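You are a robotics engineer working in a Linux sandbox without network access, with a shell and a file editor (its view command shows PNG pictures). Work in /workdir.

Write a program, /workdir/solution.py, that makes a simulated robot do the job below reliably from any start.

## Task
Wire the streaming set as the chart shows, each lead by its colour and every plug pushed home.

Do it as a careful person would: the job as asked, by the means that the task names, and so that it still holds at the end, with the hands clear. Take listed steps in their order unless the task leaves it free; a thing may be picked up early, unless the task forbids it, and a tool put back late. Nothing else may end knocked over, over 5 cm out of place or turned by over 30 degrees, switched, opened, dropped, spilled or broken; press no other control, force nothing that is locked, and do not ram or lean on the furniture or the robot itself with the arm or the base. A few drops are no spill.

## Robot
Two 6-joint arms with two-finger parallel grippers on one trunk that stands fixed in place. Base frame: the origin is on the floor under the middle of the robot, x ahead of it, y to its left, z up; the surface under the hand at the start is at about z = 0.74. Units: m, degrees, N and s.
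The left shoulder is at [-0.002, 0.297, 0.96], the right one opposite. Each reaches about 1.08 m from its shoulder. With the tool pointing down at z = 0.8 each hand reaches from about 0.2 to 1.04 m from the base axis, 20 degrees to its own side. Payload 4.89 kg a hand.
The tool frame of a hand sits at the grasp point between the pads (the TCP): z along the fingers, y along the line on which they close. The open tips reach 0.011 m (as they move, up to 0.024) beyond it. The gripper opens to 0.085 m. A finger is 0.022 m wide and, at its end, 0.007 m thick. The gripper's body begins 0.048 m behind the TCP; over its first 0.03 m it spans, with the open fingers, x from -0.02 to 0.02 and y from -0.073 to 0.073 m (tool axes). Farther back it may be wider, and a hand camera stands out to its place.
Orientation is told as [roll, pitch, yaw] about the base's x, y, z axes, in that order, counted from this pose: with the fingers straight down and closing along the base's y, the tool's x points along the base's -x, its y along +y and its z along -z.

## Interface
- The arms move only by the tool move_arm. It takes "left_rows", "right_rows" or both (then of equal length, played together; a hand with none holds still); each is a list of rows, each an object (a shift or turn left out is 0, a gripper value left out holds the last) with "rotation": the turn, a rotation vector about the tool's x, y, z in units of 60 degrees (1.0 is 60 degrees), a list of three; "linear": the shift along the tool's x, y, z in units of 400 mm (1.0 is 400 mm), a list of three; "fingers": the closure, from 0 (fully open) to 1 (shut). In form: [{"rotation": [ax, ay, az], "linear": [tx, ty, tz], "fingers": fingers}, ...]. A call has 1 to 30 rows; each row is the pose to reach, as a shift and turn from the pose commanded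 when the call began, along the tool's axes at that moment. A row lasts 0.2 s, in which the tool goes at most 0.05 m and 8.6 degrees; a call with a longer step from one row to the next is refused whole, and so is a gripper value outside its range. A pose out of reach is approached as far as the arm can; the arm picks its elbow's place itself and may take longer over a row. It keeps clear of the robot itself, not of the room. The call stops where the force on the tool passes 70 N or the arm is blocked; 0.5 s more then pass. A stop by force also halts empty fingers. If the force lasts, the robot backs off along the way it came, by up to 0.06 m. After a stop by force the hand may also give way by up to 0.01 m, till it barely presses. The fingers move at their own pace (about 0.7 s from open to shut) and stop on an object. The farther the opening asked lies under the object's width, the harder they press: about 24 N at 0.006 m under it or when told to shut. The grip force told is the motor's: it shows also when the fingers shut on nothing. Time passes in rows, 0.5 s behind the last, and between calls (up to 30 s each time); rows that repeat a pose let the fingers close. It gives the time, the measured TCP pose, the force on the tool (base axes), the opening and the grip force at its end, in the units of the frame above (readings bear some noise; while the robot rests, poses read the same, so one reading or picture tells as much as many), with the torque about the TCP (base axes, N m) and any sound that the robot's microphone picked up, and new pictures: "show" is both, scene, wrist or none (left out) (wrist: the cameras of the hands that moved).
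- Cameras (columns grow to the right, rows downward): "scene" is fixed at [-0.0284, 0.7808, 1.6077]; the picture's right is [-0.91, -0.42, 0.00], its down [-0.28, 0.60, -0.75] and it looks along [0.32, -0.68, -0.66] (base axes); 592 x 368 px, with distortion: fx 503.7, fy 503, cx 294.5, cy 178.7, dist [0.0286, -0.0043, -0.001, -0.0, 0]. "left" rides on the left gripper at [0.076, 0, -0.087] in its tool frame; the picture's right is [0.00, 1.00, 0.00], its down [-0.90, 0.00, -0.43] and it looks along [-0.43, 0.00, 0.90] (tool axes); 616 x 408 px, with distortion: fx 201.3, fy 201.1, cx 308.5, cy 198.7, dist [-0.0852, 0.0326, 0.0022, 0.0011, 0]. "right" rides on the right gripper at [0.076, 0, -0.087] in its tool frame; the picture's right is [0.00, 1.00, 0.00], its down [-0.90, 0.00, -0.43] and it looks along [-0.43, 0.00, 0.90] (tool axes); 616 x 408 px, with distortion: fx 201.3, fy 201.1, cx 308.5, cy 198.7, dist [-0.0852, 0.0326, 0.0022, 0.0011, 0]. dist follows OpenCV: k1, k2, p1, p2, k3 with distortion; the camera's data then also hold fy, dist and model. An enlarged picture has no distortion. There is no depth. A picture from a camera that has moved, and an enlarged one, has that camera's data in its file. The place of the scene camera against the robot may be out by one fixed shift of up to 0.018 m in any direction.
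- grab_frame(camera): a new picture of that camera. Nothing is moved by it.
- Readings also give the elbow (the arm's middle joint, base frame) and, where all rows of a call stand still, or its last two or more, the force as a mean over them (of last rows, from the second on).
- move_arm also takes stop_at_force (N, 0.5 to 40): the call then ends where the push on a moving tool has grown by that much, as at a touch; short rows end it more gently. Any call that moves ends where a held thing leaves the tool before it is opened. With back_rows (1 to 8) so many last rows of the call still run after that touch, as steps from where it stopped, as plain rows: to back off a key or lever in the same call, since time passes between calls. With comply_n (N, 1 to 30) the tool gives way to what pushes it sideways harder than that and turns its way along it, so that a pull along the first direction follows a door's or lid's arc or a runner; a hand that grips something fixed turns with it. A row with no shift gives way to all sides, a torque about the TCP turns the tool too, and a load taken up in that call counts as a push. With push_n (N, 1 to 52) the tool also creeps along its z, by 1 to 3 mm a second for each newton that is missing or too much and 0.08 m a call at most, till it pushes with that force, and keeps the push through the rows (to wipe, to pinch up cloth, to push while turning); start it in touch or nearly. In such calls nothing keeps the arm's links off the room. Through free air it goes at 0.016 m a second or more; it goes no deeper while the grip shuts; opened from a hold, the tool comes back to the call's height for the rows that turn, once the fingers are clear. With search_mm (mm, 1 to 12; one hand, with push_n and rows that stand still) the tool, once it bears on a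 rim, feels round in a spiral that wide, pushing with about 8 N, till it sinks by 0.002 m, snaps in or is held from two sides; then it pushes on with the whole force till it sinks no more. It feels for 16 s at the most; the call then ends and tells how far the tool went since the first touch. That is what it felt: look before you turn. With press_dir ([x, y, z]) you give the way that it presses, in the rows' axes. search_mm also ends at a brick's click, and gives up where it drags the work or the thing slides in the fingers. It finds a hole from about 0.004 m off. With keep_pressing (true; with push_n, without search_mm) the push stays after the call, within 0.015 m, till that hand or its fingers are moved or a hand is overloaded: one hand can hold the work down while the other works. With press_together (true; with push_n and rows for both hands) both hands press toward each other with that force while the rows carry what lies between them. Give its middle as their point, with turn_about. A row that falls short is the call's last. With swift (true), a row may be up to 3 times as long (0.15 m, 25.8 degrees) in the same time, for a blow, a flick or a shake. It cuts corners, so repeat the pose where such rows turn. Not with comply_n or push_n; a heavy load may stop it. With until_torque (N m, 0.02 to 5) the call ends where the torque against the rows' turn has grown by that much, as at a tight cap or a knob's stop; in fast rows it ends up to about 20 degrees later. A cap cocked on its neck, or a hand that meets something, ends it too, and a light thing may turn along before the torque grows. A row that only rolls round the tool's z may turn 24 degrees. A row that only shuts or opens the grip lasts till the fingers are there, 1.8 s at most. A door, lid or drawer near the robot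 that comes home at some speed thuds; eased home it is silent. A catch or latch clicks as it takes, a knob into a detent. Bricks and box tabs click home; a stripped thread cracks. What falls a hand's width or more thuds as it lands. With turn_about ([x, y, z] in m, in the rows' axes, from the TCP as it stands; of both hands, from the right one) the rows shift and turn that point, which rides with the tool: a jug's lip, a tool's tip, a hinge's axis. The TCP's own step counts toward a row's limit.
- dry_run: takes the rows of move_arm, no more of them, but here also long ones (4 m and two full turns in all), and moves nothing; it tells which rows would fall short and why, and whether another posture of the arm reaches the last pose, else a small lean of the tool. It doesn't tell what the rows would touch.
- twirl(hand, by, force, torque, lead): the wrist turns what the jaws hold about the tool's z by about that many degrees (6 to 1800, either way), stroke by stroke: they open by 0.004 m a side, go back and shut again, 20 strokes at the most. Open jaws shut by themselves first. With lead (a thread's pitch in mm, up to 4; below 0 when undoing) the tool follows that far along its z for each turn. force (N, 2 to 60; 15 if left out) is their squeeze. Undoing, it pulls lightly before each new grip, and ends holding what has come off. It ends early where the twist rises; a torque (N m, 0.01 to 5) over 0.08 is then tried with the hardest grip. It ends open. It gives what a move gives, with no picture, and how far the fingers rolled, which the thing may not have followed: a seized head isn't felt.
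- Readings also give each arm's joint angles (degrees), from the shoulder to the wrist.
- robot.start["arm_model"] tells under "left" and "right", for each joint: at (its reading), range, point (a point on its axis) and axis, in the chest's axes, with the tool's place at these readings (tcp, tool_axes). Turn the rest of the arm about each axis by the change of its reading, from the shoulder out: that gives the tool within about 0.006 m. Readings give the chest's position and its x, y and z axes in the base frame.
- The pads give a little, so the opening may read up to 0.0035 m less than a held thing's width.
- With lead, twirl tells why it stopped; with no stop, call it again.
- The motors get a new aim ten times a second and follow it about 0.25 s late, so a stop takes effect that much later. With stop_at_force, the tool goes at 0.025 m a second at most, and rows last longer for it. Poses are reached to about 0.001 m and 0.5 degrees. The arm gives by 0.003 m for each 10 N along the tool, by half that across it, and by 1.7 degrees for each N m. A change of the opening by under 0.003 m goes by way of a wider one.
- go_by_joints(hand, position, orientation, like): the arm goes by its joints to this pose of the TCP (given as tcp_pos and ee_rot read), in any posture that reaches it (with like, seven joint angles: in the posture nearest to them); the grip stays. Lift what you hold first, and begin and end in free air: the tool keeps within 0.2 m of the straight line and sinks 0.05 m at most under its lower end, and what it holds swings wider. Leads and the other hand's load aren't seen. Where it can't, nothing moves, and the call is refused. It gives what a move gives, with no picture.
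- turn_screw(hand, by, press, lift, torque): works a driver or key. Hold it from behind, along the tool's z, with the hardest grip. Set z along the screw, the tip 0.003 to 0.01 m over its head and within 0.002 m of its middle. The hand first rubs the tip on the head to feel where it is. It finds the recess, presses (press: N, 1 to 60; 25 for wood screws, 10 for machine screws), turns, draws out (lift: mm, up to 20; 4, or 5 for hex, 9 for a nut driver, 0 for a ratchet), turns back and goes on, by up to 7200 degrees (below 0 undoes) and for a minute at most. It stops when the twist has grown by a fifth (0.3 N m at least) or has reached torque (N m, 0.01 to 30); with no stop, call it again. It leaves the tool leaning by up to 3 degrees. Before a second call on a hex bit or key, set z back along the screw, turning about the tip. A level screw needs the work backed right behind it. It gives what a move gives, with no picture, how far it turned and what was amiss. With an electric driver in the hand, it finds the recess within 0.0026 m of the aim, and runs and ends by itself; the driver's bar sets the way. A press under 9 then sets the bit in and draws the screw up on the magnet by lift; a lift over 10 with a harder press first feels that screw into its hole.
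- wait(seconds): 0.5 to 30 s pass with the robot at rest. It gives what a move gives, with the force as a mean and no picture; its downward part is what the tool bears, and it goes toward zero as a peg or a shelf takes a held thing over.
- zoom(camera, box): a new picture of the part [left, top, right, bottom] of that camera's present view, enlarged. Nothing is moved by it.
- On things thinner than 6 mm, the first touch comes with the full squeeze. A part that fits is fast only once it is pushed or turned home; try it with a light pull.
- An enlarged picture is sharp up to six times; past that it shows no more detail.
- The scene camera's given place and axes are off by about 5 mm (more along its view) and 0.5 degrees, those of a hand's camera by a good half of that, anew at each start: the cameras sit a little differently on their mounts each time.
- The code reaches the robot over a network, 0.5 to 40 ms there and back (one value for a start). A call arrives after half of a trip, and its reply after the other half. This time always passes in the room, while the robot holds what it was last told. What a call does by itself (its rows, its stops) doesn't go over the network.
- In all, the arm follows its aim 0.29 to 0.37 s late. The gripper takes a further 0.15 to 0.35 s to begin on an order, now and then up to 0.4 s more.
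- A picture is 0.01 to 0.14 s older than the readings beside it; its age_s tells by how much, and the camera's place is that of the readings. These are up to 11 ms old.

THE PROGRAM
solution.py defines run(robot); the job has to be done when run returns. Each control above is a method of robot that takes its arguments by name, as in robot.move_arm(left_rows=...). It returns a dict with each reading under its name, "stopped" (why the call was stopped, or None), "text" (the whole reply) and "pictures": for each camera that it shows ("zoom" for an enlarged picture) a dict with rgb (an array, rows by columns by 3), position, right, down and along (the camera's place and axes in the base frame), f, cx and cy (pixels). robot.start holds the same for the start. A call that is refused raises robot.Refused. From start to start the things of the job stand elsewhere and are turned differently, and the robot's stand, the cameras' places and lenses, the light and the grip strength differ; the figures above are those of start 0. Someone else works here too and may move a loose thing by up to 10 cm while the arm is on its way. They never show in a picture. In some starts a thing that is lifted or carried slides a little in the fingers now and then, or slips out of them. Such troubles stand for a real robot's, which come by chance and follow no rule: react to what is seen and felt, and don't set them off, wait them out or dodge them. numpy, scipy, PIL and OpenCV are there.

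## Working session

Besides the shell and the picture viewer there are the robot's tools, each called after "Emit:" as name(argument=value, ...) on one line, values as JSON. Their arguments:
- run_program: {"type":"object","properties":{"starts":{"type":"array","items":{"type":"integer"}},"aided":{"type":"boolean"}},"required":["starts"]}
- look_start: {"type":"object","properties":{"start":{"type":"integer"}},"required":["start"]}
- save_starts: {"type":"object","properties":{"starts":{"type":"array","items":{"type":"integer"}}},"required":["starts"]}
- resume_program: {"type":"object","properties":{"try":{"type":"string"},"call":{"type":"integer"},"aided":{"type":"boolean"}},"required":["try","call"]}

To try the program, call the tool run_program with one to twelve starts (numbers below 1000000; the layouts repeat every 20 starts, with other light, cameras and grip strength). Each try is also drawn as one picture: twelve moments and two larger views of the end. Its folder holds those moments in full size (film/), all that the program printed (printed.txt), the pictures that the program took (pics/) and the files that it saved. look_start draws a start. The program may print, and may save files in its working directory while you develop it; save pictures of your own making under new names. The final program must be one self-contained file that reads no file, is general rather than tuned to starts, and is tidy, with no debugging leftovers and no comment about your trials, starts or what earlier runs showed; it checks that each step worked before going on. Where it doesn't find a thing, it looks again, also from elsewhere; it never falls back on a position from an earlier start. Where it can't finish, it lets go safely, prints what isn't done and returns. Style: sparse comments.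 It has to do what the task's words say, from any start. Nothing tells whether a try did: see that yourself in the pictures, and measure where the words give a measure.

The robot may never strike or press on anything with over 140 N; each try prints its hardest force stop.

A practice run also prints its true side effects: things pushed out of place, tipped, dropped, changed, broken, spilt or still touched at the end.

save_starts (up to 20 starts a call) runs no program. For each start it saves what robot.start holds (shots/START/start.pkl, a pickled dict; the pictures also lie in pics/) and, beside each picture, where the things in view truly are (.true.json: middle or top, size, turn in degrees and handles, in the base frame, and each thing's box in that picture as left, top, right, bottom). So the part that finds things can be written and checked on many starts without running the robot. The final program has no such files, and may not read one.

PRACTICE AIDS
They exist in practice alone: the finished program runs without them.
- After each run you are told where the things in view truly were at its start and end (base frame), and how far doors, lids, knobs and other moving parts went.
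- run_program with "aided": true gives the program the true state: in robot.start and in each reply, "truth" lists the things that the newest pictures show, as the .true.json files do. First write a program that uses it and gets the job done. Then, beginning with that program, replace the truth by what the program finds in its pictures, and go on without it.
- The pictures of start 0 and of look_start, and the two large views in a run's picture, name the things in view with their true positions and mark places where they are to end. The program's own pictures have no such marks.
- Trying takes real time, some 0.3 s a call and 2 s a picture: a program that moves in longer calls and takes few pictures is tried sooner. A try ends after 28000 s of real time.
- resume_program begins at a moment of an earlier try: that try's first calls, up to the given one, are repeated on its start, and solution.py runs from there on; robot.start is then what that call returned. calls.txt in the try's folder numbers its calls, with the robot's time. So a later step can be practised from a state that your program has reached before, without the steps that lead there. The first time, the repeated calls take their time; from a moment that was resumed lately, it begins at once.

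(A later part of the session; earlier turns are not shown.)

```bash
cd /workdir && wc -l dev/main.py && cat dev/main.py
```

```text
861 dev/main.py
"""Wire the streaming set: read the chart, then push each plug home in its socket.

Lengths are in metres and angles in degrees. A hand's pose is (x, y, z, yaw, lean, tilt):
a held plug points along the yaw, lean swings the fingers toward its pin and tilt rolls
the hand about it.
"""
from dataclasses import dataclass

import cv2
import numpy as np
from scipy.optimize import least_squares
from scipy.spatial.transform import Rotation

COLOURS = ("red", "green", "blue", "yellow")
WOOD = np.array([1.16, 1.0, 0.76])

# The row of boxes. Its frame: x into the boxes from their front, y to the left, z up from the table.
TABLE_Z = 0.74
SOCKET_Y = np.array([0.229, 0.149, 0.069, 0.023, -0.023, -0.069, -0.149, -0.229])
SOCKET_Z = 0.040
BOX_DEPTH, BOX_HEIGHT, ROW_HALF = 0.090, 0.076, 0.263

# A plug, measured from the middle of its body.
BODY = np.array([0.016, 0.008, 0.008])
ROUNDING = 0.0025
PIN_TIP, PIN_RADIUS, SLEEVE_END, CABLE_RADIUS = 0.046, 0.0032, -0.026, 0.002

# The hand.
FINGERS_DOWN = np.diag([-1.0, 1.0, -1.0])
CAMERA_AT = np.array([0.0763, 0.0, -0.0863])
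CAMERA_AXES = np.array([[0, 1, 0], [-0.9026, 0, -0.4305], [-0.4305, 0, 0.9026]])
FULL_GAP, GRASP_GAP = 0.085, 0.028
FINGERTIP = 0.0245
GRIP_BACK = 0.003
WRIST_OFFSET = 0.133
PARK = (0.52, 0.37, 1.28)
HOVER_Z, CARRY_Z = 0.125, 0.062


class Failed(Exception):
    """A step did not work."""


def attitude(yaw, lean=0.0, tilt=0.0):
    return Rotation.from_euler("ZXY", [yaw, tilt, -lean], degrees=True).as_matrix()


def wrap(angle):
    return (angle + 180.0) % 360.0 - 180.0


def disc(diameter):
    size = int(diameter) // 2 * 2 + 1
    return cv2.getStructuringElement(cv2.MORPH_ELLIPSE, (size, size))


def corners(low, high):
    return np.array(np.meshgrid(*zip(low, high))).reshape(3, -1).T


def box_distance(points, low, high):
    low, high = np.asarray(low), np.asarray(high)
    over = np.abs(points - (low + high) / 2) - (high - low) / 2
    return np.linalg.norm(np.maximum(over, 0), axis=-1) + np.minimum(over.max(axis=-1), 0)


class Frame:
    """An origin with axes turned by yaw, lean and tilt."""

    def __init__(self, origin, yaw=0.0, lean=0.0, tilt=0.0):
        self.origin = np.array(origin, float)
        self.yaw = yaw
        self.axes = attitude(yaw, lean, tilt)

    def world(self, points):
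        return self.origin + np.asarray(points, float) @ self.axes.T

    def local(self, points):
        return (np.asarray(points, float) - self.origin) @ self.axes

    def pose(self, point, yaw=0.0, lean=0.0, tilt=0.0):
        return np.r_[self.world(point), self.yaw + yaw, lean, tilt]


class Grid:
    """A raster over a level rectangle of a frame: rows run along its x, columns along its y."""

    def __init__(self, frame, x_span, y_span, step):
        self.frame, self.step = frame, step
        self.corner = np.array([x_span[0], y_span[0]])
        x, y = np.meshgrid(np.arange(*x_span, step), np.arange(*y_span, step), indexing="ij")
        self.x, self.y = x, y
        self.points = frame.world(np.dstack([x, y, np.zeros_like(x)]))

    def cell(self, points):
        return (self.frame.local(points)[..., :2] - self.corner) / self.step

    def point(self, cell):
        return self.frame.world(np.r_[self.corner + np.asarray(cell) * self.step, 0.0])

    def read(self, image, points):
        cells = np.round(self.cell(points)).astype(int)
        return image[cells[..., 0].clip(0, image.shape[0] - 1), cells[..., 1].clip(0, image.shape[1] - 1)]


# ---------------------------------------------------------------- pictures

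class View:
    """An undistorted picture from a hand's camera, placed by that hand's mount correction."""

    def __init__(self, picture, hand):
        self.hand = hand
        self.rgb = picture["rgb"].astype(np.float32) * hand.balance
        self.focal = picture["f"]
        self.centre = np.array([picture["cx"], picture["cy"]])
        self.given_axes = np.array([picture[name] for name in ("right", "down", "along")], float)
        self.given_position = np.array(picture["position"], float)

    def placement(self, mount=None):
        mount = self.hand.mount if mount is None else mount
        axes = Rotation.from_rotvec(mount[3:]).as_matrix() @ self.given_axes
        return self.given_position + mount[:3] @ self.given_axes, axes

    def project(self, points, mount=None):
        position, axes = self.placement(mount)
        seen = (points - position) @ axes.T
        return self.centre + self.focal * seen[..., :2] / np.maximum(seen[..., 2:], 1e-3)

    def rays(self, pixels):
        position, axes = self.placement()
        flat = (np.asarray(pixels, float) - self.centre) / self.focal
        rays = np.c_[flat, np.ones(len(flat))] @ axes
        return position, rays / np.linalg.norm(rays, axis=1, keepdims=True)

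    def sample(self, points, image=None):
        pixels = self.project(points).astype(np.float32)
        return cv2.remap(self.rgb if image is None else image, pixels[..., 0], pixels[..., 1], cv2.INTER_LINEAR)

    def shows(self, points, margin=0):
        pixels = self.project(points)
        return ((pixels >= margin) & (pixels <= np.array(self.rgb.shape[1::-1]) - 1 - margin)).all(axis=-1)


def white_balance(rgb):
    """Channel gains that give the table top its usual hue."""
    hue, saturation, value = cv2.split(cv2.cvtColor(rgb, cv2.COLOR_RGB2HSV))
    wood = (hue > 8) & (hue < 26) & (saturation > 50) & (saturation < 160) & (value > 60)
    if wood.sum() < 3000:
        return np.ones(3, np.float32)
    median = np.median(rgb[wood], axis=0)
    return np.clip(WOOD * median[1] / median, 0.85, 1.15).astype(np.float32)


def log_channels(rgb):
    return np.moveaxis(np.log(rgb + 6.0), -1, 0)


def colour_masks(rgb):
    r, g, b = log_channels(rgb)
    return {
        "red": np.minimum(r - g, r - b) > 0.43,
        "green": np.minimum(g - r, g - b) > 0.16,
        "blue": (b - g > 0.17) & (b - r > 0.3),
        "yellow": (g - b > 0.6) & (r - g > -0.05) & (r - g < 0.36),
    }


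def not_wood(rgb):
    r, g, b = log_channels(rgb)
    return (r - b < 0.08) | (g - b > 0.6) | (r - g > 0.43) | (r - g < -0.03)


# ---------------------------------------------------------------- hands

class Hand:
    def __init__(self, robot, side):
        self.robot, self.side = robot, side
        self.outward = 1.0 if side == "left" else -1.0
        self.lens = robot.start["pictures"][side]
        self.balance = white_balance(self.lens["rgb"])
        self.base = np.array(robot.start["arm_model"][side]["point"][0][:2])
        self.mount = np.zeros(6)
        self.calibrated = False
        self.reply = robot.start
        self.aim = self.pose()

    def reading(self, name):
        return self.reply[f"{self.side}_{name}"]

    def pose(self):
        turn = Rotation.from_euler("xyz", self.reading("ee_rot"), degrees=True)
        yaw, tilt, pitch = turn.as_euler("ZXY", degrees=True)
        joints = self.reading("joint angles")
        by_joints = self.outward * (joints[6] - joints[0])
        return np.r_[self.reading("tcp_pos"), by_joints + wrap(yaw - by_joints), -pitch, tilt]

    def frame(self):
        pose = self.pose()
        return Frame(pose[:3], *pose[3:])

    def force(self):
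        return np.array(self.reply.get(f"{self.side}_mean force", self.reading("force")), float)

    def gap(self):
        return self.reading("finger_gap")

    def strain(self, pose):
        """How far a pose lies outside the arm's comfortable range; 0 inside it."""
        dx, dy = pose[:2] - self.base
        radius = max(np.hypot(dx, dy), WRIST_OFFSET + 0.01)
        neutral = np.degrees(np.arctan2(dy, dx) + self.outward * np.arcsin(WRIST_OFFSET / radius))
        return 30 * max(0.35 - radius, radius - 0.86, 0) + 0.5 * max(abs(pose[3] - neutral) - 168, 0)

    @staticmethod
    def _rows(start, poses):
        axes = attitude(*start[3:]) @ FINGERS_DOWN
        rows = []
        for pose in poses:
            turn = Rotation.from_matrix(axes.T @ attitude(*pose[3:]) @ FINGERS_DOWN).as_rotvec(degrees=True)
            rows.append({"linear": ((pose[:3] - start[:3]) @ axes / 0.4).tolist(), "rotation": (turn / 60).tolist()})
        return rows

    @staticmethod
    def _steps(start, waypoints, step, turn):
        poses = []
        for end in waypoints:
            change = end - start
            count = int(np.ceil(max(np.linalg.norm(change[:3]) / step, np.abs(change[3:]).sum() / turn, 1e-6)))
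            poses += [start + change * k / count for k in range(1, count + 1)]
            start = end
        return poses

    def follow(self, *waypoints, step=0.045, gap=None, settle=0, **options):
        """Go on from the last aim through the waypoints. False if the move was cut short."""
        poses = self._steps(self.aim, waypoints, step, 8.4)
        poses += [poses[-1]] * settle
        while poses:
            count = 1
            while count < min(30, len(poses)) and np.abs(poses[count][3:] - self.aim[3:]).sum() < 170:
                count += 1
            rows = self._rows(self.aim, poses[:count])
            if gap is not None:
                rows = [dict(row, fingers=1 - gap / FULL_GAP) for row in rows]
            self.reply = self.robot.move_arm(**{f"{self.side}_rows": rows}, **options)
            if self.reply["stopped"] or "out of reach" in self.reply["text"]:
                self.aim = self.pose()
                return False
            self.aim, poses = poses[count - 1], poses[count:]
        return True

    def go(self, *waypoints, **options):
        """Like follow, for a hand in free air: count from where it is measured to be."""
        self.aim = self.pose()
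        return self.follow(*waypoints, **options)

    def grip(self, gap):
        self.follow(self.aim, gap=gap, settle=1)

    def can_reach(self, *waypoints):
        start = self.pose()
        poses = self._steps(start, waypoints, 0.1, 30)
        try:
            return "fall short" not in self.robot.dry_run(**{f"{self.side}_rows": self._rows(start, poses)})["text"]
        except self.robot.Refused:
            return True

    def raised(self, z):
        pose = self.pose()
        pose[2] = max(pose[2], z)
        return pose

    def park(self):
        x, y, z = PARK
        over = self.pose()
        over[0], over[2] = min(over[0], x), max(over[2], TABLE_Z + 0.25)
        self.go(over, np.array([x, self.outward * y, z, 0, 0, 0]))

    def look(self, points):
        """An enlarged picture that takes in these points."""
        frame, lens = self.frame(), self.lens
        seen = (frame.local(points) @ FINGERS_DOWN - CAMERA_AT) @ CAMERA_AXES.T
        seen[:, 2] = np.maximum(seen[:, 2], np.hypot(seen[:, 0], seen[:, 1]) / 2)
        matrix = np.array([[lens["f"], 0, lens["cx"]], [0, lens.get("fy", lens["f"]), lens["cy"]], [0, 0, 1]])
        pixels = cv2.projectPoints(seen, np.zeros(3), np.zeros(3), matrix, np.array(lens["dist"], float))[0][:, 0]
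        size = np.array(lens["rgb"].shape[1::-1])
        low = np.clip(pixels.min(axis=0), 0, size - 30)
        high = np.clip(pixels.max(axis=0), low + 30, size)
        reply = self.robot.zoom(camera=self.side, box=[int(v) for v in (*low, *high)])
        return View(reply["pictures"]["zoom"], self)


# ---------------------------------------------------------------- sockets and chart

def locate_row(views):
    """The row's frame, to a few millimetres, from the pattern of bright rings with dark holes."""
    grid = Grid(Frame([0, 0, TABLE_Z + SOCKET_Z]), (0.3, 0.85), (-0.65, 0.65), 0.002)
    angles = np.linspace(0, 2 * np.pi, 10, endpoint=False)
    circle = 0.0062 * np.c_[np.zeros(10), np.cos(angles), np.sin(angles)]
    score = np.zeros(grid.x.shape, np.float32)
    for view in views:
        white = cv2.GaussianBlur(view.rgb.min(axis=2), (0, 0), 0.7)
        ring = np.sort([view.sample(grid.points + offset, white) for offset in circle], axis=0)[1]
        hole = view.sample(grid.points, white)
        score = np.maximum(score, view.shows(grid.points, 8) * (ring - hole) / (ring + hole + 20))
    score = cv2.GaussianBlur(cv2.dilate(np.minimum(score, 0.25), disc(5)), (0, 0), 1) / 0.25
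    best = (0.0, None)
    for yaw in np.arange(-35, 35.1, 0.5):
        shifts = np.outer(SOCKET_Y, attitude(yaw)[:2, 1]) / grid.step
        total = sum(cv2.warpAffine(score, np.array([[1, 0, -dy], [0, 1, -dx]]), score.shape[::-1]) for dx, dy in shifts)
        if total.max() > best[0]:
            origin = grid.point(np.unravel_index(total.argmax(), total.shape)) - [0, 0, SOCKET_Z]
            best = (total.max(), Frame(origin, yaw))
    print("row match", best[0])
    return best[1] if best[0] > 4.8 else None


def find_ring(view, row, y, reach):
    """The pixel of the socket ring that is expected at y, or None."""
    step, half = 0.00025, 38
    span = np.arange(-half - round(reach / step), half + round(reach / step) + 1) * step
    dy, dz = np.meshgrid(span, span)
    centre = np.array([0, y, SOCKET_Z])
    if not view.shows(row.world(centre), 20):
        return None
    patch = view.sample(row.world(centre + np.dstack([np.zeros_like(dy), dy, dz]))).min(axis=2)
    radius = np.hypot(*np.mgrid[-half:half + 1, -half:half + 1]) * step
    found = None
    # The ring stands out from a dark box; on a white one only its hole does.
    for outer, needed in ((0.008, 0.85), (1.0, 0.87)):
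        template = cv2.GaussianBlur(((radius > 0.0039) & (radius < outer)).astype(np.float32), (0, 0), 1.8)
        match = cv2.matchTemplate(patch, template, cv2.TM_CCOEFF_NORMED)
        i, j = np.unravel_index(match.argmax(), match.shape)
        if match[i, j] > needed and 0 < min(i, j) and max(i, j) < len(match) - 1:
            shift = [(a - c) / (2 * (a - 2 * b + c)) for a, b, c in (match[i, j - 1:j + 2], match[i - 1:i + 2, j])]
            found = view.project(row.world(centre + [0, span[j + half] + shift[0] * step, span[i + half] + shift[1] * step]))
            break
    return found


def adjust(views, row):
    """Fit the camera's mount, the row's frame and the sockets' places to the rings in all views."""
    hand, socket_y = views[0].hand, SOCKET_Y.copy()
    for reach in (0.012, 0.004):
        rings = [(view, k, find_ring(view, row, y, reach)) for view in views for k, y in enumerate(socket_y)]
        rings = [ring for ring in rings if ring[2] is not None]
        if len({id(ring[0]) for ring in rings}) < 4 or len({ring[1] for ring in rings}) < 6:
            return None

        def misfit(values):
            mount, frame, ys = values[:6], Frame(values[6:9], values[9]), values[10:]
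            errors = []
            for view, k, pixel in rings:
                point = frame.world([0, ys[k], SOCKET_Z])
                errors.append((view.project(point, mount) - pixel) * np.linalg.norm(point - view.given_position) / view.focal)
            return np.r_[np.ravel(errors) / 0.00015, mount[:3] / 0.005, mount[3:] / 0.01, (ys - SOCKET_Y) / 0.002]

        start = np.r_[hand.mount, row.origin, row.yaw, socket_y]
< truncated lines 360-561 >
...y + 0.008, SOCKET_Z + 0.008)) for y in taken_y]
    best = None
    for tilt in (0, 6, -6, 11, -11, 16, -16, 21, -21):
        for slide in (0, 0.008, -0.008, 0.016, -0.016, 0.026, -0.026, 0.038, -0.038):
            cables = clutter.cover(clutter.cables, plug, 0, slide)
            height = max(0.0047 if cables > 8 else 0.002, 0.001 + (GRASP_GAP / 2 + 0.007) * abs(np.sin(np.radians(tilt))))
            cost = 0.03 * abs(tilt) + 12 * abs(slide) + 0.1 * (slide < 0)
            cost += min(clutter.cover(clutter.raised, plug, slide, slide) / 40, 2.0)
            cost += min(clutter.cover(clutter.thick, plug, 0, slide) / 30, 3.0)
            if best and cost >= best.cost:
                continue
            grasp = Grasp(cost, tilt, slide, height)
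            points = row.local(np.vstack([grasp.fingertips(plug, s).world(GRIPPER) for s in (0, slide / 2, slide)]))
            if min(box_distance(points, *solid).min() for solid in solids) > 0.002:
                best = grasp
    return best


# ---------------------------------------------------------------- the job

class Job:
    def __init__(self, robot):
        self.hands = [Hand(robot, "left"), Hand(robot, "right")]
        self.hand = self.hands[0]
        self.row = None
        self.socket_y = SOCKET_Y
        self.chart = None
        self.home = set()
        self.setbacks = []

    def height(self, z):
        return self.row.origin[2] + z

    def find_row(self):
        for x, y in ((0.38, 0.0), (0.46, 0.0), (0.38, 0.15), (0.38, -0.15), (0.31, 0.0)):
            self.hand.go(np.array([x, y, TABLE_Z + 0.26, 0, 30, 0]), gap=FULL_GAP, settle=2)
            z = TABLE_Z + SOCKET_Z
            views = [self.hand.look(corners((x + 0.08, y + a, z), (x + 0.33, y + b, z))) for a, b in ((-0.3, 0.0), (0.0, 0.3))]
            self.row = locate_row(views)
            if self.row and self.calibrate():
                return
        raise Failed("the sockets were not found")

    def calibrate(self):
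        """Look at the sockets from several sides, which also shows how the camera sits on the hand."""
        hand, views = self.hand, []
        stands = [(0.15, 0, 40), (0.04, -45, 35), (0.0, 0, 5), (-0.04, 45, 35), (-0.15, 0, 40),
                  (0.0, 0, 50), (-0.1, -30, 20), (0.1, 30, 20)]
        for y, yaw, lean in stands:
            camera = Frame([0, y - 0.04 * np.sign(yaw), SOCKET_Z], yaw, lean).world([-0.055, 0, 0.205])
            point = Frame(camera, yaw, lean).world(-CAMERA_AT @ FINGERS_DOWN)
            point[2] = max(point[2], HOVER_Z)
            hand.go(self.row.pose(point, yaw, lean), gap=FULL_GAP, settle=3)
            near = SOCKET_Y[abs(SOCKET_Y - y) < 0.115]
            views.append(hand.look(self.row.world(corners((0, near.min() - 0.025, 0.02), (0, near.max() + 0.025, 0.06)))))
            found = adjust(views, self.row) if len(views) >= 5 else None
            if found:
                self.row, self.socket_y = found
                hand.calibrated = True
                return True
        return False

    def find_chart(self):
        for x, z, lean in ((-0.06, 0.27, 60), (-0.02, 0.24, 65), (-0.1, 0.32, 55)):
            self.hand.go(self.row.pose([x, 0, z], 0, lean), gap=FULL_GAP, settle=2)
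            self.chart = read_chart(self.hand.look(self.row.world(corners((0.2, -0.22, 0.12), (0.26, 0.22, 0.3)))))
            if self.chart:
                print("chart, left to right:", ", ".join(self.chart))
                return
        raise Failed("the chart could not be read")

    def use(self, hand):
        if hand is not self.hand:
            self.hand.park()
            self.hand = hand
        if not hand.calibrated and not self.calibrate():
            raise Failed("the other hand does not see the sockets")

    def open_sockets(self, colour):
        return [k for k, name in enumerate(self.chart) if name == colour and k not in self.home]

    def wired(self):
        return {self.chart[k] for k in self.home}

    def taken_y(self):
        return [self.socket_y[k] for k in self.home]

    def hidden(self, view, grid):
        """The cells of a grid that show the boxes or the plugs in them."""
        solids = [((-0.001, -ROW_HALF, 0), (BOX_DEPTH, ROW_HALF, BOX_HEIGHT))]
        solids += [((-0.034, y - 0.009, SOCKET_Z - 0.009), (0, y + 0.009, SOCKET_Z + 0.009)) for y in self.taken_y()]
        mask = np.zeros(view.rgb.shape[:2], np.uint8)
        for solid in solids:
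            pixels = view.project(self.row.world(corners(*solid)))
            cv2.fillConvexPoly(mask, cv2.convexHull(pixels.clip(-2e4, 2e4).astype(np.int32)), 1)
        return view.sample(grid.points, mask) > 0

    def survey(self, x=-0.08, y=0.0):
        """The loose plugs in front of the boxes, each with the view that shows it best."""
        hand, found = self.hand, []
        hand.go(hand.raised(self.height(HOVER_Z)), self.row.pose([x, y, 0.28], 0, -10), gap=GRASP_GAP, settle=2)
        level = Frame(self.row.world([0, 0, BODY[2]]), self.row.yaw)
        for span in ((y - 0.46, y + 0.04), (y - 0.04, y + 0.46)):
            view = hand.look(self.row.world(corners((-0.3, span[0], 0), (0.0, span[1], 0))))
            grid = Grid(level, (-0.36, 0.06), (span[0] - 0.05, span[1] + 0.05), 0.001)
            found += [(plug, view) for plug in find_plugs(view, grid, self.hidden(view, grid))]
        kept = []
        for plug, view in sorted(found, key=lambda item: -item[0].score):
            same = [other for other, _ in kept if other.colour == plug.colour]
            print("   seen", plug.colour, self.row.local(plug.frame.origin)[:2].round(3), round(plug.frame.yaw), round(plug.score, 2))
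            if plug.score > 0.85 and len(same) < len(self.open_sockets(plug.colour)) and \
                    all(np.linalg.norm(other.frame.origin - plug.frame.origin) > 0.014 for other in same):
                kept.append((plug, view))
        return kept

    def socket_for(self, plug, plugs):
        sockets = self.open_sockets(plug.colour)
        twins = [other for other in plugs if other.colour == plug.colour and other is not plug]
        if twins:
            is_left = self.row.local(plug.frame.origin)[1] > self.row.local(twins[0].frame.origin)[1]
        else:
            is_left = wrap(plug.frame.yaw - self.row.yaw) > 0
        return sockets[0] if is_left else sockets[-1]

    def choose(self, seen):
        """The next plug, its socket and the hand for it: lead by lead, from the boxes outward."""
        plugs, options = [plug for plug, _ in seen], []
        for plug, view in seen:
            grasp = plan_grasp(plug, self.row, self.taken_y(), Clutter(view, plug, self.wired(), self.row))
            if grasp is None:
                continue
            socket, sockets = self.socket_for(plug, plugs), self.open_sockets(plug.colour)
            cost = grasp.cost
            if len(sockets) == 2:
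                cost += 3 - 20 * np.mean([self.row.local(p.frame.origin)[0] for p in plugs if p.colour == plug.colour])
                # Starting at the outer socket keeps the free end away from the things beside the set.
                cost += 1.5 * (abs(SOCKET_Y[socket]) < abs(SOCKET_Y[sockets]).max())
            for hand in self.hands:
                strain = hand.strain(grasp.pose(plug)) + hand.strain(self.row.pose([-0.06, self.socket_y[socket], 0]))
                repeats = sum(0.7 + (who is hand) for who, place in self.setbacks if np.linalg.norm(place - plug.frame.origin) < 0.02)
                options.append((cost + 3 * strain + repeats + 0.3 * (hand is not self.hand), plug, socket, hand))
                print("   option", plug.colour, socket, hand.side, round(options[-1][0], 2), grasp) if hand is self.hand else None
        return min(options, key=lambda option: option[0])[1:] if options else None

    def sight(self, plug):
        """Hover over a plug and find it afresh."""
        hand = self.hand
        for _ in range(3):
            hover = np.r_[plug.frame.world([0.036, 0, 0])[:2], self.height(HOVER_Z), plug.frame.yaw, 0, 0]
            if not hand.go(hover, gap=GRASP_GAP, settle=2):
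                raise Failed("no way to the plug")
            view = hand.look(plug.frame.world(corners((-0.07, -0.08, 0), (0.07, 0.08, 0))))
            grid = Grid(plug.frame, (-0.08, 0.08), (-0.11, 0.11), 0.0005)
            near = [p for p in find_plugs(view, grid, self.hidden(view, grid)) if p.colour == plug.colour and p.score > 0.85]
            if not near:
                raise Failed("the plug is no longer there")
            before, plug = plug, min(near, key=lambda p: np.linalg.norm(p.frame.origin - plug.frame.origin))
            plug.frame = Frame(plug.frame.origin, before.frame.yaw + wrap(plug.frame.yaw - before.frame.yaw))
            print("   sighted", self.row.local(plug.frame.origin)[:2].round(4), round(plug.frame.yaw), round(plug.score, 2))
            if np.linalg.norm(plug.frame.origin - before.frame.origin) < 0.02 and abs(plug.frame.yaw - before.frame.yaw) < 25:
                return plug, view
        raise Failed("the plug keeps moving")

    def pick(self, plug):
        """Take a plug by its body. Gives where its middle should be in the grip."""
        hand = self.hand
        plug, view = self.sight(plug)
        grasp = plan_grasp(plug, self.row, self.taken_y(), Clutter(view, plug, self.wired(), self.row))
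        print("   grasp", grasp)
        if grasp is None:
            raise Failed("no room for the fingers")
        high, low, down = (grasp.pose(plug, grasp.slide, up) for up in (0.085, 0.022, 0))
        if not hand.can_reach(high, low, down, grasp.pose(plug)):
            raise Failed("the plug is out of this hand's reach")
        hand.go(high, low, step=0.03, settle=1)
        if not hand.go(down, grasp.pose(plug), step=0.005, stop_at_force=6):
            print("   touched at", (hand.pose() - grasp.pose(plug)).round(4), hand.reading("force"))
            if np.linalg.norm(hand.pose()[:3] - grasp.pose(plug)[:3]) > 0.004:
                raise Failed("the fingers met something")
        hand.grip(0.0)
        held = hand.frame().local(plug.frame.origin)
        held[1] = 0
        print("   gripped", hand.gap(), held.round(4), (hand.pose() - grasp.pose(plug)).round(4), hand.force())
        if abs(hand.gap() - 2 * BODY[1]) > 0.006:
            raise Failed("the fingers missed the plug")
        return held

    def holding(self):
        return abs(self.hand.gap() - 2 * BODY[1]) < 0.006

    def pose_for(self, held, pitch, tip, yaw=0.0):
        """The hand's pose that holds the plug level with its pin's tip at a point of the row's frame."""
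        offset = Frame(held, 0, pitch).world([PIN_TIP, 0, 0])
        return self.row.pose(tip - attitude(yaw, -pitch) @ offset, yaw, -pitch)

    def carry(self, held, socket):
        hand, y = self.hand, self.socket_y[socket]
        lifted = hand.raised(self.height(CARRY_Z) - held[2])
        x, start_y, _ = self.row.local(lifted[:3])
        clear = lifted.copy()
        clear[:3] = self.row.world([min(x, -0.075), start_y, CARRY_Z - held[2]])
        over = self.pose_for(held, 0, np.array([-0.028, y, CARRY_Z]))
        ready = self.pose_for(held, 0, np.array([-0.014, y, SOCKET_Z]))
        hand.follow(lifted, step=0.02)
        print("   lifted", hand.gap(), hand.force())
        if not self.holding():
            raise Failed("the plug slipped")
        arrived = hand.go(clear, over, ready, step=0.025, settle=2)
        print("   carried", hand.gap(), hand.force(), hand.reply["stopped"])
        if not self.holding():
            raise Failed("the plug slipped")
        if not arrived:
            raise Failed("no way to the socket")

    def insert(self, colour, held, socket):
        hand, y = self.hand, self.socket_y[socket]
        if abs(hand.gap() - 2 * BODY[1]) > 0.0013:
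            raise Failed("the plug sits askew")
        grip = hand.frame()
        view = hand.look(grip.world(held + corners((-0.034, -0.012, -0.008), (0.05, 0.012, 0.008))))
        found = measure_held(view, colour, grip, held)
        print("   held", held.round(4), found)
        if found is None:
            raise Failed("the plug is not seen in the fingers")
        held, pitch = found

        def at(depth):
            return self.pose_for(held, pitch, np.array([depth, y, SOCKET_Z]))

        hand.go(at(-0.005), settle=2)
        print("   error", (hand.pose() - at(-0.005)).round(4))
        entered = hand.go(at(0.008), step=0.003, stop_at_force=10)
        print("   entered", entered, (hand.pose() - at(0.008)).round(4), hand.force())
        if not entered:
            hand.go(at(-0.014))
            raise Failed("the pin did not enter")
        snapped = False
        for depth in (0.0345, 0.0365, 0.0385):
            hand.follow(at(depth), step=0.006, settle=2)
            snapped |= "snap" in hand.reply["text"]
            print("   pushed", snapped, (hand.pose() - at(0.030)).round(4), hand.force())
            if snapped:
                break
        hand.follow(hand.pose(), settle=1)
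        if not snapped:
            raise Failed("the plug did not snap in")

    def let_go(self):
        hand = self.hand
        hand.grip(GRASP_GAP)
        hand.follow(hand.raised(self.height(HOVER_Z)), step=0.03)

    def set_down(self):
        """Lay a held plug on the table, clear of the boxes."""
        hand = self.hand
        pose = hand.pose()
        x, y, z = self.row.local(pose[:3])
        if z > FINGERTIP + 0.015:
            hand.go(np.r_[self.row.world([min(x, -0.08), y, z]), pose[3:]], step=0.02)
            pose = hand.pose()
            pose[2], pose[4:] = self.height(FINGERTIP + 0.001), 0
            hand.go(pose, step=0.005, stop_at_force=4)

    def wire(self, plug, socket):
        try:
            held = self.pick(plug)
            self.carry(held, socket)
            self.insert(plug.colour, held, socket)
            self.home.add(socket)
            print(f"{plug.colour} plug is home in socket {socket + 1}", self.hand.reply["time_s"])
        except Failed as reason:
            print(f"{plug.colour} plug: {reason}")
            self.setbacks.append((self.hand, plug.frame.origin))
            if self.holding():
                self.set_down()
        self.let_go()

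    def run(self):
        for hand in self.hands[::-1]:
            hand.park()
        self.find_row()
        self.find_chart()
        for _ in range(14):
            if len(self.home) == len(self.chart):
                break
            choice = self.choose(self.survey())
            if choice is None:
                break
            plug, socket, hand = choice
            print("next:", plug.colour, socket, hand.side)
            self.use(hand)
            self.wire(plug, socket)
        self.survey()
        print("HOME", len(self.home))


def run(robot):
    job = Job(robot)
    try:
        job.run()
    except Failed as reason:
        print("not done:", reason)
    job.hand.park()
```

```bash
cd /workdir && cat dev/wrap.py dev/replay.py dev/util.py mont.py; ls runs
```

```text
_run = run
def run(robot):
    import pickle, traceback
    np.set_printoptions(suppress=True, linewidth=200)
    log = []
    class Rec:
        Refused = robot.Refused
        start = robot.start
        def __getattr__(self, name):
            def call(**kw):
                r = getattr(robot, name)(**kw)
                s = dict(r); s['pictures'] = {k: {a: b for a, b in v.items() if a != 'rgb'} for k, v in r.get('pictures', {}).items()}
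                log.append((name, kw, s))
                return r
            return call
    try:
        _run(Rec())
    except Exception:
        traceback.print_exc(); print(traceback.format_exc())
    pickle.dump((robot.start, log), open('log.pkl', 'wb'))
import pickle,glob,cv2,sys,numpy as np
class Diverged(BaseException): pass
class Replay:
    class Refused(Exception): pass
    def __init__(s,d):
        s.start,s.log=pickle.load(open(d+'/log.pkl','rb'));s.i=0
        z=sorted(glob.glob(d+'/pics/*_zoom.png'),key=lambda f:int(f.split('/')[-1].split('_')[0]));k=0;s.files={}
        for i,(n,kw,r) in enumerate(s.log):
            if n=='zoom' and k<len(z): s.files[i]=z[k];k+=1
    def __getattr__(s,name):
        def call(**kw):
            if s.i>=len(s.log) or s.log[s.i][0]!=name: raise Diverged(f'{s.i} {name}')
            r=s.log[s.i][2]
            if name=='zoom': r['pictures']['zoom']['rgb']=cv2.imread(s.files[s.i])[:,:,::-1].copy();s.file=s.files[s.i]
            s.i+=1;return r
        return call
import json,cv2,numpy as np
def load(path):
    d=json.load(open(path.replace('.png','.json')))
    for k in ('position','right','down','along','dist'):
        if k in d:d[k]=np.array(d[k],float)
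    d['rgb']=cv2.imread(path)[:,:,::-1].copy();return d
def axes(p): return np.array([p['right'],p['down'],p['along']])
def K(p): return np.array([[p['f'],0,p['cx']],[0,p.get('fy',p['f']),p['cy']],[0,0,1.]])
def proj(p,X):
    X=np.asarray(X,float);c=(X-p['position'])@axes(p).T
    x=c[...,0]/c[...,2];y=c[...,1]/c[...,2]
    if 'dist' in p:
        k1,k2,p1,p2,k3=p['dist'];r=x*x+y*y;s=1+r*(k1+r*(k2+r*k3))
        x,y=x*s+2*p1*x*y+p2*(r+2*x*x),y*s+p1*(r+2*y*y)+2*p2*x*y
    return np.stack([x*p['f']+p['cx'],y*p.get('fy',p['f'])+p['cy']],-1)
def ray(p,uv):
    n=cv2.undistortPointsIter(np.array(uv,float).reshape(-1,1,2),K(p),p.get('dist',np.zeros(5)),None,None,(3,50,1e-9)).reshape(-1,2)
    d=np.c_[n,np.ones(len(n))]@axes(p);return d/np.linalg.norm(d,axis=1)[:,None]
def tri(obs):
    A=np.zeros((3,3));b=np.zeros(3)
    for p,uv in obs:
        d=ray(p,uv)[0];M=np.eye(3)-np.outer(d,d);A+=M;b+=M@p['position']
    X=np.linalg.solve(A,b);return X,[np.round(proj(p,X)-uv,1) for p,uv in obs]
def rect(p,o,u,v,w,h,res):
    a,b=np.meshgrid(np.arange(w)*res,np.arange(h)*res)
    X=np.array(o)+a[...,None]*np.array(u)+b[...,None]*np.array(v)
    m=proj(p,X).astype(np.float32)
    return cv2.remap(p['rgb'],m[...,0],m[...,1],cv2.INTER_CUBIC)
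import sys,cv2,numpy as np
def mont(files,out,cols=3,scale=1.0,labels=None):
    ims=[cv2.imread(f) if isinstance(f,str) else f for f in files]
    h=max(i.shape[0] for i in ims);w=max(i.shape[1] for i in ims)
    rows=(len(ims)+cols-1)//cols
    M=np.zeros((rows*h,cols*w,3),np.uint8)
    for k,i in enumerate(ims):
        i=i.copy()
        lab=labels[k] if labels else (files[k][-30:] if isinstance(files[k],str) else str(k))
        cv2.putText(i,lab,(3,i.shape[0]-6),0,0.45,(0,255,255),1)
        M[k//cols*h:k//cols*h+i.shape[0],k%cols*w:k%cols*w+i.shape[1]]=i
    if scale!=1: M=cv2.resize(M,None,fx=scale,fy=scale,interpolation=cv2.INTER_AREA if scale<1 else cv2.INTER_CUBIC)
    cv2.imwrite(out,M)
if __name__=='__main__':
    mont(sys.argv[4:],sys.argv[1],int(sys.argv[2]),float(sys.argv[3]))
002_start1
003_start0
004_start0
005_start0
006_start0
```

```bash
cd /workdir && sed -n 325,565p dev/main.py
```

```text
    patch = view.sample(row.world(centre + np.dstack([np.zeros_like(dy), dy, dz]))).min(axis=2)
    radius = np.hypot(*np.mgrid[-half:half + 1, -half:half + 1]) * step
    found = None
    # The ring stands out from a dark box; on a white one only its hole does.
    for outer, needed in ((0.008, 0.85), (1.0, 0.87)):
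        template = cv2.GaussianBlur(((radius > 0.0039) & (radius < outer)).astype(np.float32), (0, 0), 1.8)
        match = cv2.matchTemplate(patch, template, cv2.TM_CCOEFF_NORMED)
        i, j = np.unravel_index(match.argmax(), match.shape)
        if match[i, j] > needed and 0 < min(i, j) and max(i, j) < len(match) - 1:
            shift = [(a - c) / (2 * (a - 2 * b + c)) for a, b, c in (match[i, j - 1:j + 2], match[i - 1:i + 2, j])]
            found = view.project(row.world(centre + [0, span[j + half] + shift[0] * step, span[i + half] + shift[1] * step]))
            break
    return found


def adjust(views, row):
    """Fit the camera's mount, the row's frame and the sockets' places to the rings in all views."""
    hand, socket_y = views[0].hand, SOCKET_Y.copy()
    for reach in (0.012, 0.004):
        rings = [(view, k, find_ring(view, row, y, reach)) for view in views for k, y in enumerate(socket_y)]
        rings = [ring for ring in rings if ring[2] is not None]
        if len({id(ring[0]) for ring in rings}) < 4 or len({ring[1] for ring in rings}) < 6:
            return None

        def misfit(values):
            mount, frame, ys = values[:6], Frame(values[6:9], values[9]), values[10:]
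            errors = []
            for view, k, pixel in rings:
                point = frame.world([0, ys[k], SOCKET_Z])
                errors.append((view.project(point, mount) - pixel) * np.linalg.norm(point - view.given_position) / view.focal)
            return np.r_[np.ravel(errors) / 0.00015, mount[:3] / 0.005, mount[3:] / 0.01, (ys - SOCKET_Y) / 0.002]

        start = np.r_[hand.mount, row.origin, row.yaw, socket_y]
        fit = least_squares(misfit, start, loss="soft_l1", x_scale="jac")
        hand.mount, row, socket_y = fit.x[:6], Frame(fit.x[6:9], fit.x[9]), fit.x[10:]
    error = 0.00015 * np.percentile(np.abs(fit.fun[:2 * len(rings)]), 80)
    print("calibrated", hand.side, len(rings), round(error * 1000, 3), hand.mount.round(4), row.origin.round(4), round(row.yaw, 2), socket_y.round(4))
    return (row, socket_y) if error < 0.0005 else None


def read_chart(view):
    """The lead colour of each socket, left to right, from the lines that leave the chart's boxes."""
    r, g, b = log_channels(view.rgb)
    inks = np.array([np.minimum(r - g, r - b) > 0.25, np.minimum(g - r, g - b) > 0.1,
                     (b - g > 0.1) & (b - r > 0.22), (g - b > 0.3) & (abs(r - g) < 0.22)])
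    labels = np.where(inks.any(axis=0), inks.argmax(axis=0), -1)
    paper = (np.ptp([r, g, b], axis=0) < 0.2) & (view.rgb.min(axis=2) > 70)
    widest, side = int(view.focal * 0.025), int(view.focal * 0.012) + 2
    votes = {}
    for line, white in zip(labels, paper):
        edges = np.flatnonzero(np.diff(np.r_[False, line >= 0, False].astype(int))).reshape(-1, 2)
        strokes = [COLOURS[np.bincount(line[a:e]).argmax()] for a, e in edges
                   if 2 <= e - a <= widest and a >= side and e + side < len(line) and white[a - side] and white[e + side - 1]]
        if view.given_axes[0, 1] > 0:
            strokes.reverse()
        if sorted(strokes) == sorted(COLOURS * 2):
            votes[tuple(strokes)] = votes.get(tuple(strokes), 0) + 1
    print("chart votes", votes)
    best = max(votes, key=votes.get, default=None)
    return best if best and votes[best] >= max(4, 0.8 * sum(votes.values())) else None


# ---------------------------------------------------------------- plugs

@dataclass
class Plug:
    colour: str
    frame: Frame
    score: float


def outline(points, radius, slant, size):
    """The mask of a convex solid round a plug's middle, as seen at a slant; all in raster cells."""
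    flat = points[:, :2] + points[:, 2:] * slant
    angles = np.linspace(0, 2 * np.pi, 12, endpoint=False)
    flat = (flat[:, None] + radius * np.c_[np.cos(angles), np.sin(angles)]).reshape(-1, 2)
    hull = cv2.convexHull(np.round((flat[:, ::-1] + size // 2) * 16).astype(np.int32))
    return cv2.fillConvexPoly(np.zeros((size, size), np.uint8), hull, 1, shift=4)


def plug_templates(yaw, slant, step):
    """Weights for the body's colour, the black sleeve and the cable of a plug lying at this yaw."""
    size = 2 * round(0.04 / step) + 1
    turn = attitude(yaw).T / step

    def solid(points, radius):
        return outline(np.array(points) @ turn, radius / step - 0.5, slant, size)

    core = corners(ROUNDING - BODY, BODY - ROUNDING)
    body = solid(core, ROUNDING)
    sleeve = solid([[-0.020, 0, 0], [-0.0235, 0, 0]], 0.0028)
    cable = solid([[-0.031, 0, 0], [-0.035, 0, -0.001]], 0.0018)
    rim = solid(core, ROUNDING + 0.004) & ~body
    return (body / body.sum() - rim / rim.sum()).astype(np.float32), \
        (sleeve / sleeve.sum()).astype(np.float32), (cable / cable.sum()).astype(np.float32)


def find_plugs(view, grid, hidden=None):
    """The loose plugs in a view, matched on a grid at the height of their axes."""
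    rgb = view.sample(grid.points)
    usable = view.shows(grid.points) if hidden is None else view.shows(grid.points) & ~hidden
    masks = {colour: mask & usable for colour, mask in colour_masks(rgb).items()}
    value = rgb.max(axis=2)
    black = np.clip(2.5 - 5 * value / np.median(value[usable]), 0, 1) * usable
    eye = grid.frame.local(view.placement()[0])
    pad = round(0.05 / grid.step)
    plugs = []
    for colour, mask in masks.items():
        crossed = np.any([other for name, other in masks.items() if name != colour], axis=0)
        solid = cv2.morphologyEx(mask.astype(np.uint8), cv2.MORPH_CLOSE, disc(0.003 / grid.step))
        thick = cv2.morphologyEx(solid, cv2.MORPH_OPEN, disc(0.0075 / grid.step))
        thick = cv2.morphologyEx(thick, cv2.MORPH_CLOSE, disc(0.008 / grid.step))
        layers = (np.maximum(mask, 0.4 * crossed), black, cv2.dilate(mask.astype(np.uint8), disc(0.004 / grid.step)))
        layers = [np.pad(layer.astype(np.float32), pad) for layer in layers]
        _, _, stats, middles = cv2.connectedComponentsWithStats(thick)
        for area, middle in zip(stats[1:, cv2.CC_STAT_AREA] * grid.step ** 2, middles[1:, ::-1]):
            if not 130e-6 < area < 1500e-6:
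                continue
            i, j = np.round(middle).astype(int)
            patches = [layer[i:i + 2 * pad + 1, j:j + 2 * pad + 1] for layer in layers]
            slant = (grid.corner + middle * grid.step - eye[:2]) / eye[2]

            def match(yaw):
                parts = [cv2.matchTemplate(patch, template, cv2.TM_CCORR)
                         for patch, template in zip(patches, plug_templates(yaw, slant, grid.step))]
                total = parts[0] + 0.2 * parts[1] + 0.15 * parts[2]
                at = np.unravel_index(total.argmax(), total.shape)
                return float(total[at]), yaw, np.array(at) - len(total) // 2

            rough = max((match(yaw) for yaw in range(-180, 180, 12)), key=lambda m: m[0])[1]
            score, yaw, shift = max((match(yaw) for yaw in np.arange(rough - 9, rough + 10, 1.5)), key=lambda m: m[0])
            if score > 0.6:
                plugs.append(Plug(colour, Frame(grid.point(shift + [i, j]), wrap(grid.frame.yaw + yaw)), score))
    return plugs


def measure_held(view, colour, grip, expected):
    """Fit a held plug to its outline. Gives its place in the grip's frame and its pitch, or None."""
    scale = view.focal / np.linalg.norm(grip.world(expected) - view.given_position)
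    mask = colour_masks(cv2.GaussianBlur(view.rgb, (0, 0), 0.8))[colour].astype(np.uint8)
    mask = cv2.morphologyEx(mask, cv2.MORPH_CLOSE, disc(0.0006 * scale))
    thick = cv2.morphologyEx(mask, cv2.MORPH_OPEN, disc(0.004 * scale))
    contours = cv2.findContours(thick, cv2.RETR_EXTERNAL, cv2.CHAIN_APPROX_NONE)[0]
    middle = tuple(float(v) for v in view.project(grip.world(expected)))
    contours = [c for c in contours if cv2.contourArea(c) > 250e-6 * scale ** 2 and cv2.pointPolygonTest(c, middle, True) > -0.006 * scale]
    if not contours:
        return None
    eye, rays = view.rays(max(contours, key=cv2.contourArea)[::3, 0])
    eye, rays = grip.local(eye), rays @ grip.axes
    depths = np.linalg.norm(expected - eye) + np.arange(-0.03, 0.03, 0.0007)
    along = eye + rays[:, None] * depths[:, None]

    def misfit(values):
        points = Frame(values[:3], 0, values[3]).local(along)
        miss = (box_distance(points, ROUNDING - BODY, BODY - ROUNDING) - ROUNDING).min(axis=1)
        return np.r_[miss / 0.0003, (values[1:3] - expected[1:]) / 0.00003, values[3] / 0.03]

    fit = least_squares(misfit, np.r_[expected, 0], loss="cauchy", x_scale=[1e-3, 1e-3, 1e-3, 1], diff_step=None)
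    return np.r_[fit.x[0], expected[1:]], 0.0


# ---------------------------------------------------------------- grasps

def gripper_points():
    """Points on the gripper's hull at the grasp opening: x toward the pin, z up from the fingertips."""
    half = GRASP_GAP / 2
    profile = np.array([[0.000, 0.011, half + 0.007], [0.010, 0.011, half + 0.009], [0.016, 0.013, half + 0.014],
                        [0.036, 0.014, half + 0.016], [0.045, 0.018, half + 0.031], [0.095, 0.020, 0.066],
                        [0.120, 0.038, 0.060]])
    heights = np.arange(0, 0.121, 0.004)
    points = []
    for z, x, y in zip(heights, *(np.interp(heights, profile[:, 0], profile[:, k]) for k in (1, 2))):
        points += [(a * x, b, z) for a in (-1, 0, 1) for b in (-y, -(y + half) / 2, -half, half, (y + half) / 2, y)]
    return np.vstack([points, corners((-0.105, -0.025, 0.092), (-0.055, 0.025, 0.12))])


GRIPPER = gripper_points()


@dataclass
class Grasp:
    cost: float
    tilt: float
    slide: float
    height: float

    def fingertips(self, plug, along=0.0, up=0.0):
        """The frame of the fingertips' middle at the plug."""
        drop = BODY[2] - self.height
        point = plug.frame.world([along - GRIP_BACK, drop * np.tan(np.radians(self.tilt)), up - drop])
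        return Frame(point, plug.frame.yaw, 0, self.tilt)

    def pose(self, plug, along=0.0, up=0.0):
        return np.r_[self.fingertips(plug, along, up).world([0, 0, FINGERTIP]), plug.frame.yaw, 0, self.tilt]


class Clutter:
    """What lies round a plug in a view: thick things, cables, and cables that may be off the table."""

    def __init__(self, view, plug, wired, row):
        self.grid = grid = Grid(plug.frame, (-0.075, 0.075), (-0.06, 0.06), 0.001)
        rgb = view.sample(grid.points)
        masks = colour_masks(rgb)
        eye = plug.frame.local(view.placement()[0])
        spread = BODY[2] * np.abs(eye[:2]) / eye[2] + 0.0025
        body = (abs(grid.x) < BODY[0] + spread[0]) & (abs(grid.y) < BODY[1] + spread[1])
        own = body | (abs(grid.y) < 0.0075) & (grid.x > SLEEVE_END - 0.006) & (grid.x < PIN_TIP + 0.004)
        usable = view.shows(grid.points) & (row.local(grid.points)[..., 0] < -0.003) & ~own
        things = (not_wood(rgb) & usable & (np.min(log_channels(rgb), axis=0) > 0) & ~self._floor(grid, row)).astype(np.uint8)
        self.thick = cv2.morphologyEx(things, cv2.MORPH_OPEN, disc(9))
        self.cables = np.zeros(own.shape, np.uint8)
        self.raised = np.zeros(own.shape, np.uint8)
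        for colour, mask in masks.items():
            cable = cv2.morphologyEx((mask & usable).astype(np.uint8), cv2.MORPH_OPEN, np.ones((2, 2), np.uint8))
            self.cables |= cable
            on_top = (mask & (abs(grid.x) < BODY[0]) & (abs(grid.y) < BODY[1] - 0.002)).sum() > 12
            if colour != plug.colour and (colour in wired or on_top):
                self.raised |= cable
        self.raised = cv2.dilate(self.raised, disc(5))

    @staticmethod
    def _floor(grid, row):
        return row.local(grid.points)[..., 0] < -0.26

    def cover(self, layer, plug, start, end):
        """The area of a layer, in square millimetres, that the fingers sweep between two places on the axis."""
        x, y = self.grid.x + GRIP_BACK, abs(self.grid.y)
        swept = (x > min(start, end) - 0.012) & (x < max(start, end) + 0.012) & (y < GRASP_GAP / 2 + 0.009)
        return float(layer[swept].sum())


def plan_grasp(plug, row, taken_y, clutter):
    """The cheapest way to bring the fingers round a plug, or None if the boxes leave no room."""
    solids = [((0, -ROW_HALF, -1), (BOX_DEPTH, ROW_HALF, BOX_HEIGHT)), ((0.048, -0.24, -1), (0.07, 0.24, 0.09))]
    solids += [((-0.045, y - 0.008, -1), (0, y + 0.008, SOCKET_Z + 0.008)) for y in taken_y]
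    best = None
    for tilt in (0, 6, -6, 11, -11, 16, -16, 21, -21):
        for slide in (0, 0.008, -0.008, 0.016, -0.016, 0.026, -0.026, 0.038, -0.038):
            cables = clutter.cover(clutter.cables, plug, 0, slide)
            height = max(0.0047 if cables > 8 else 0.002, 0.001 + (GRASP_GAP / 2 + 0.007) * abs(np.sin(np.radians(tilt))))
            cost = 0.03 * abs(tilt) + 12 * abs(slide) + 0.1 * (slide < 0)
```

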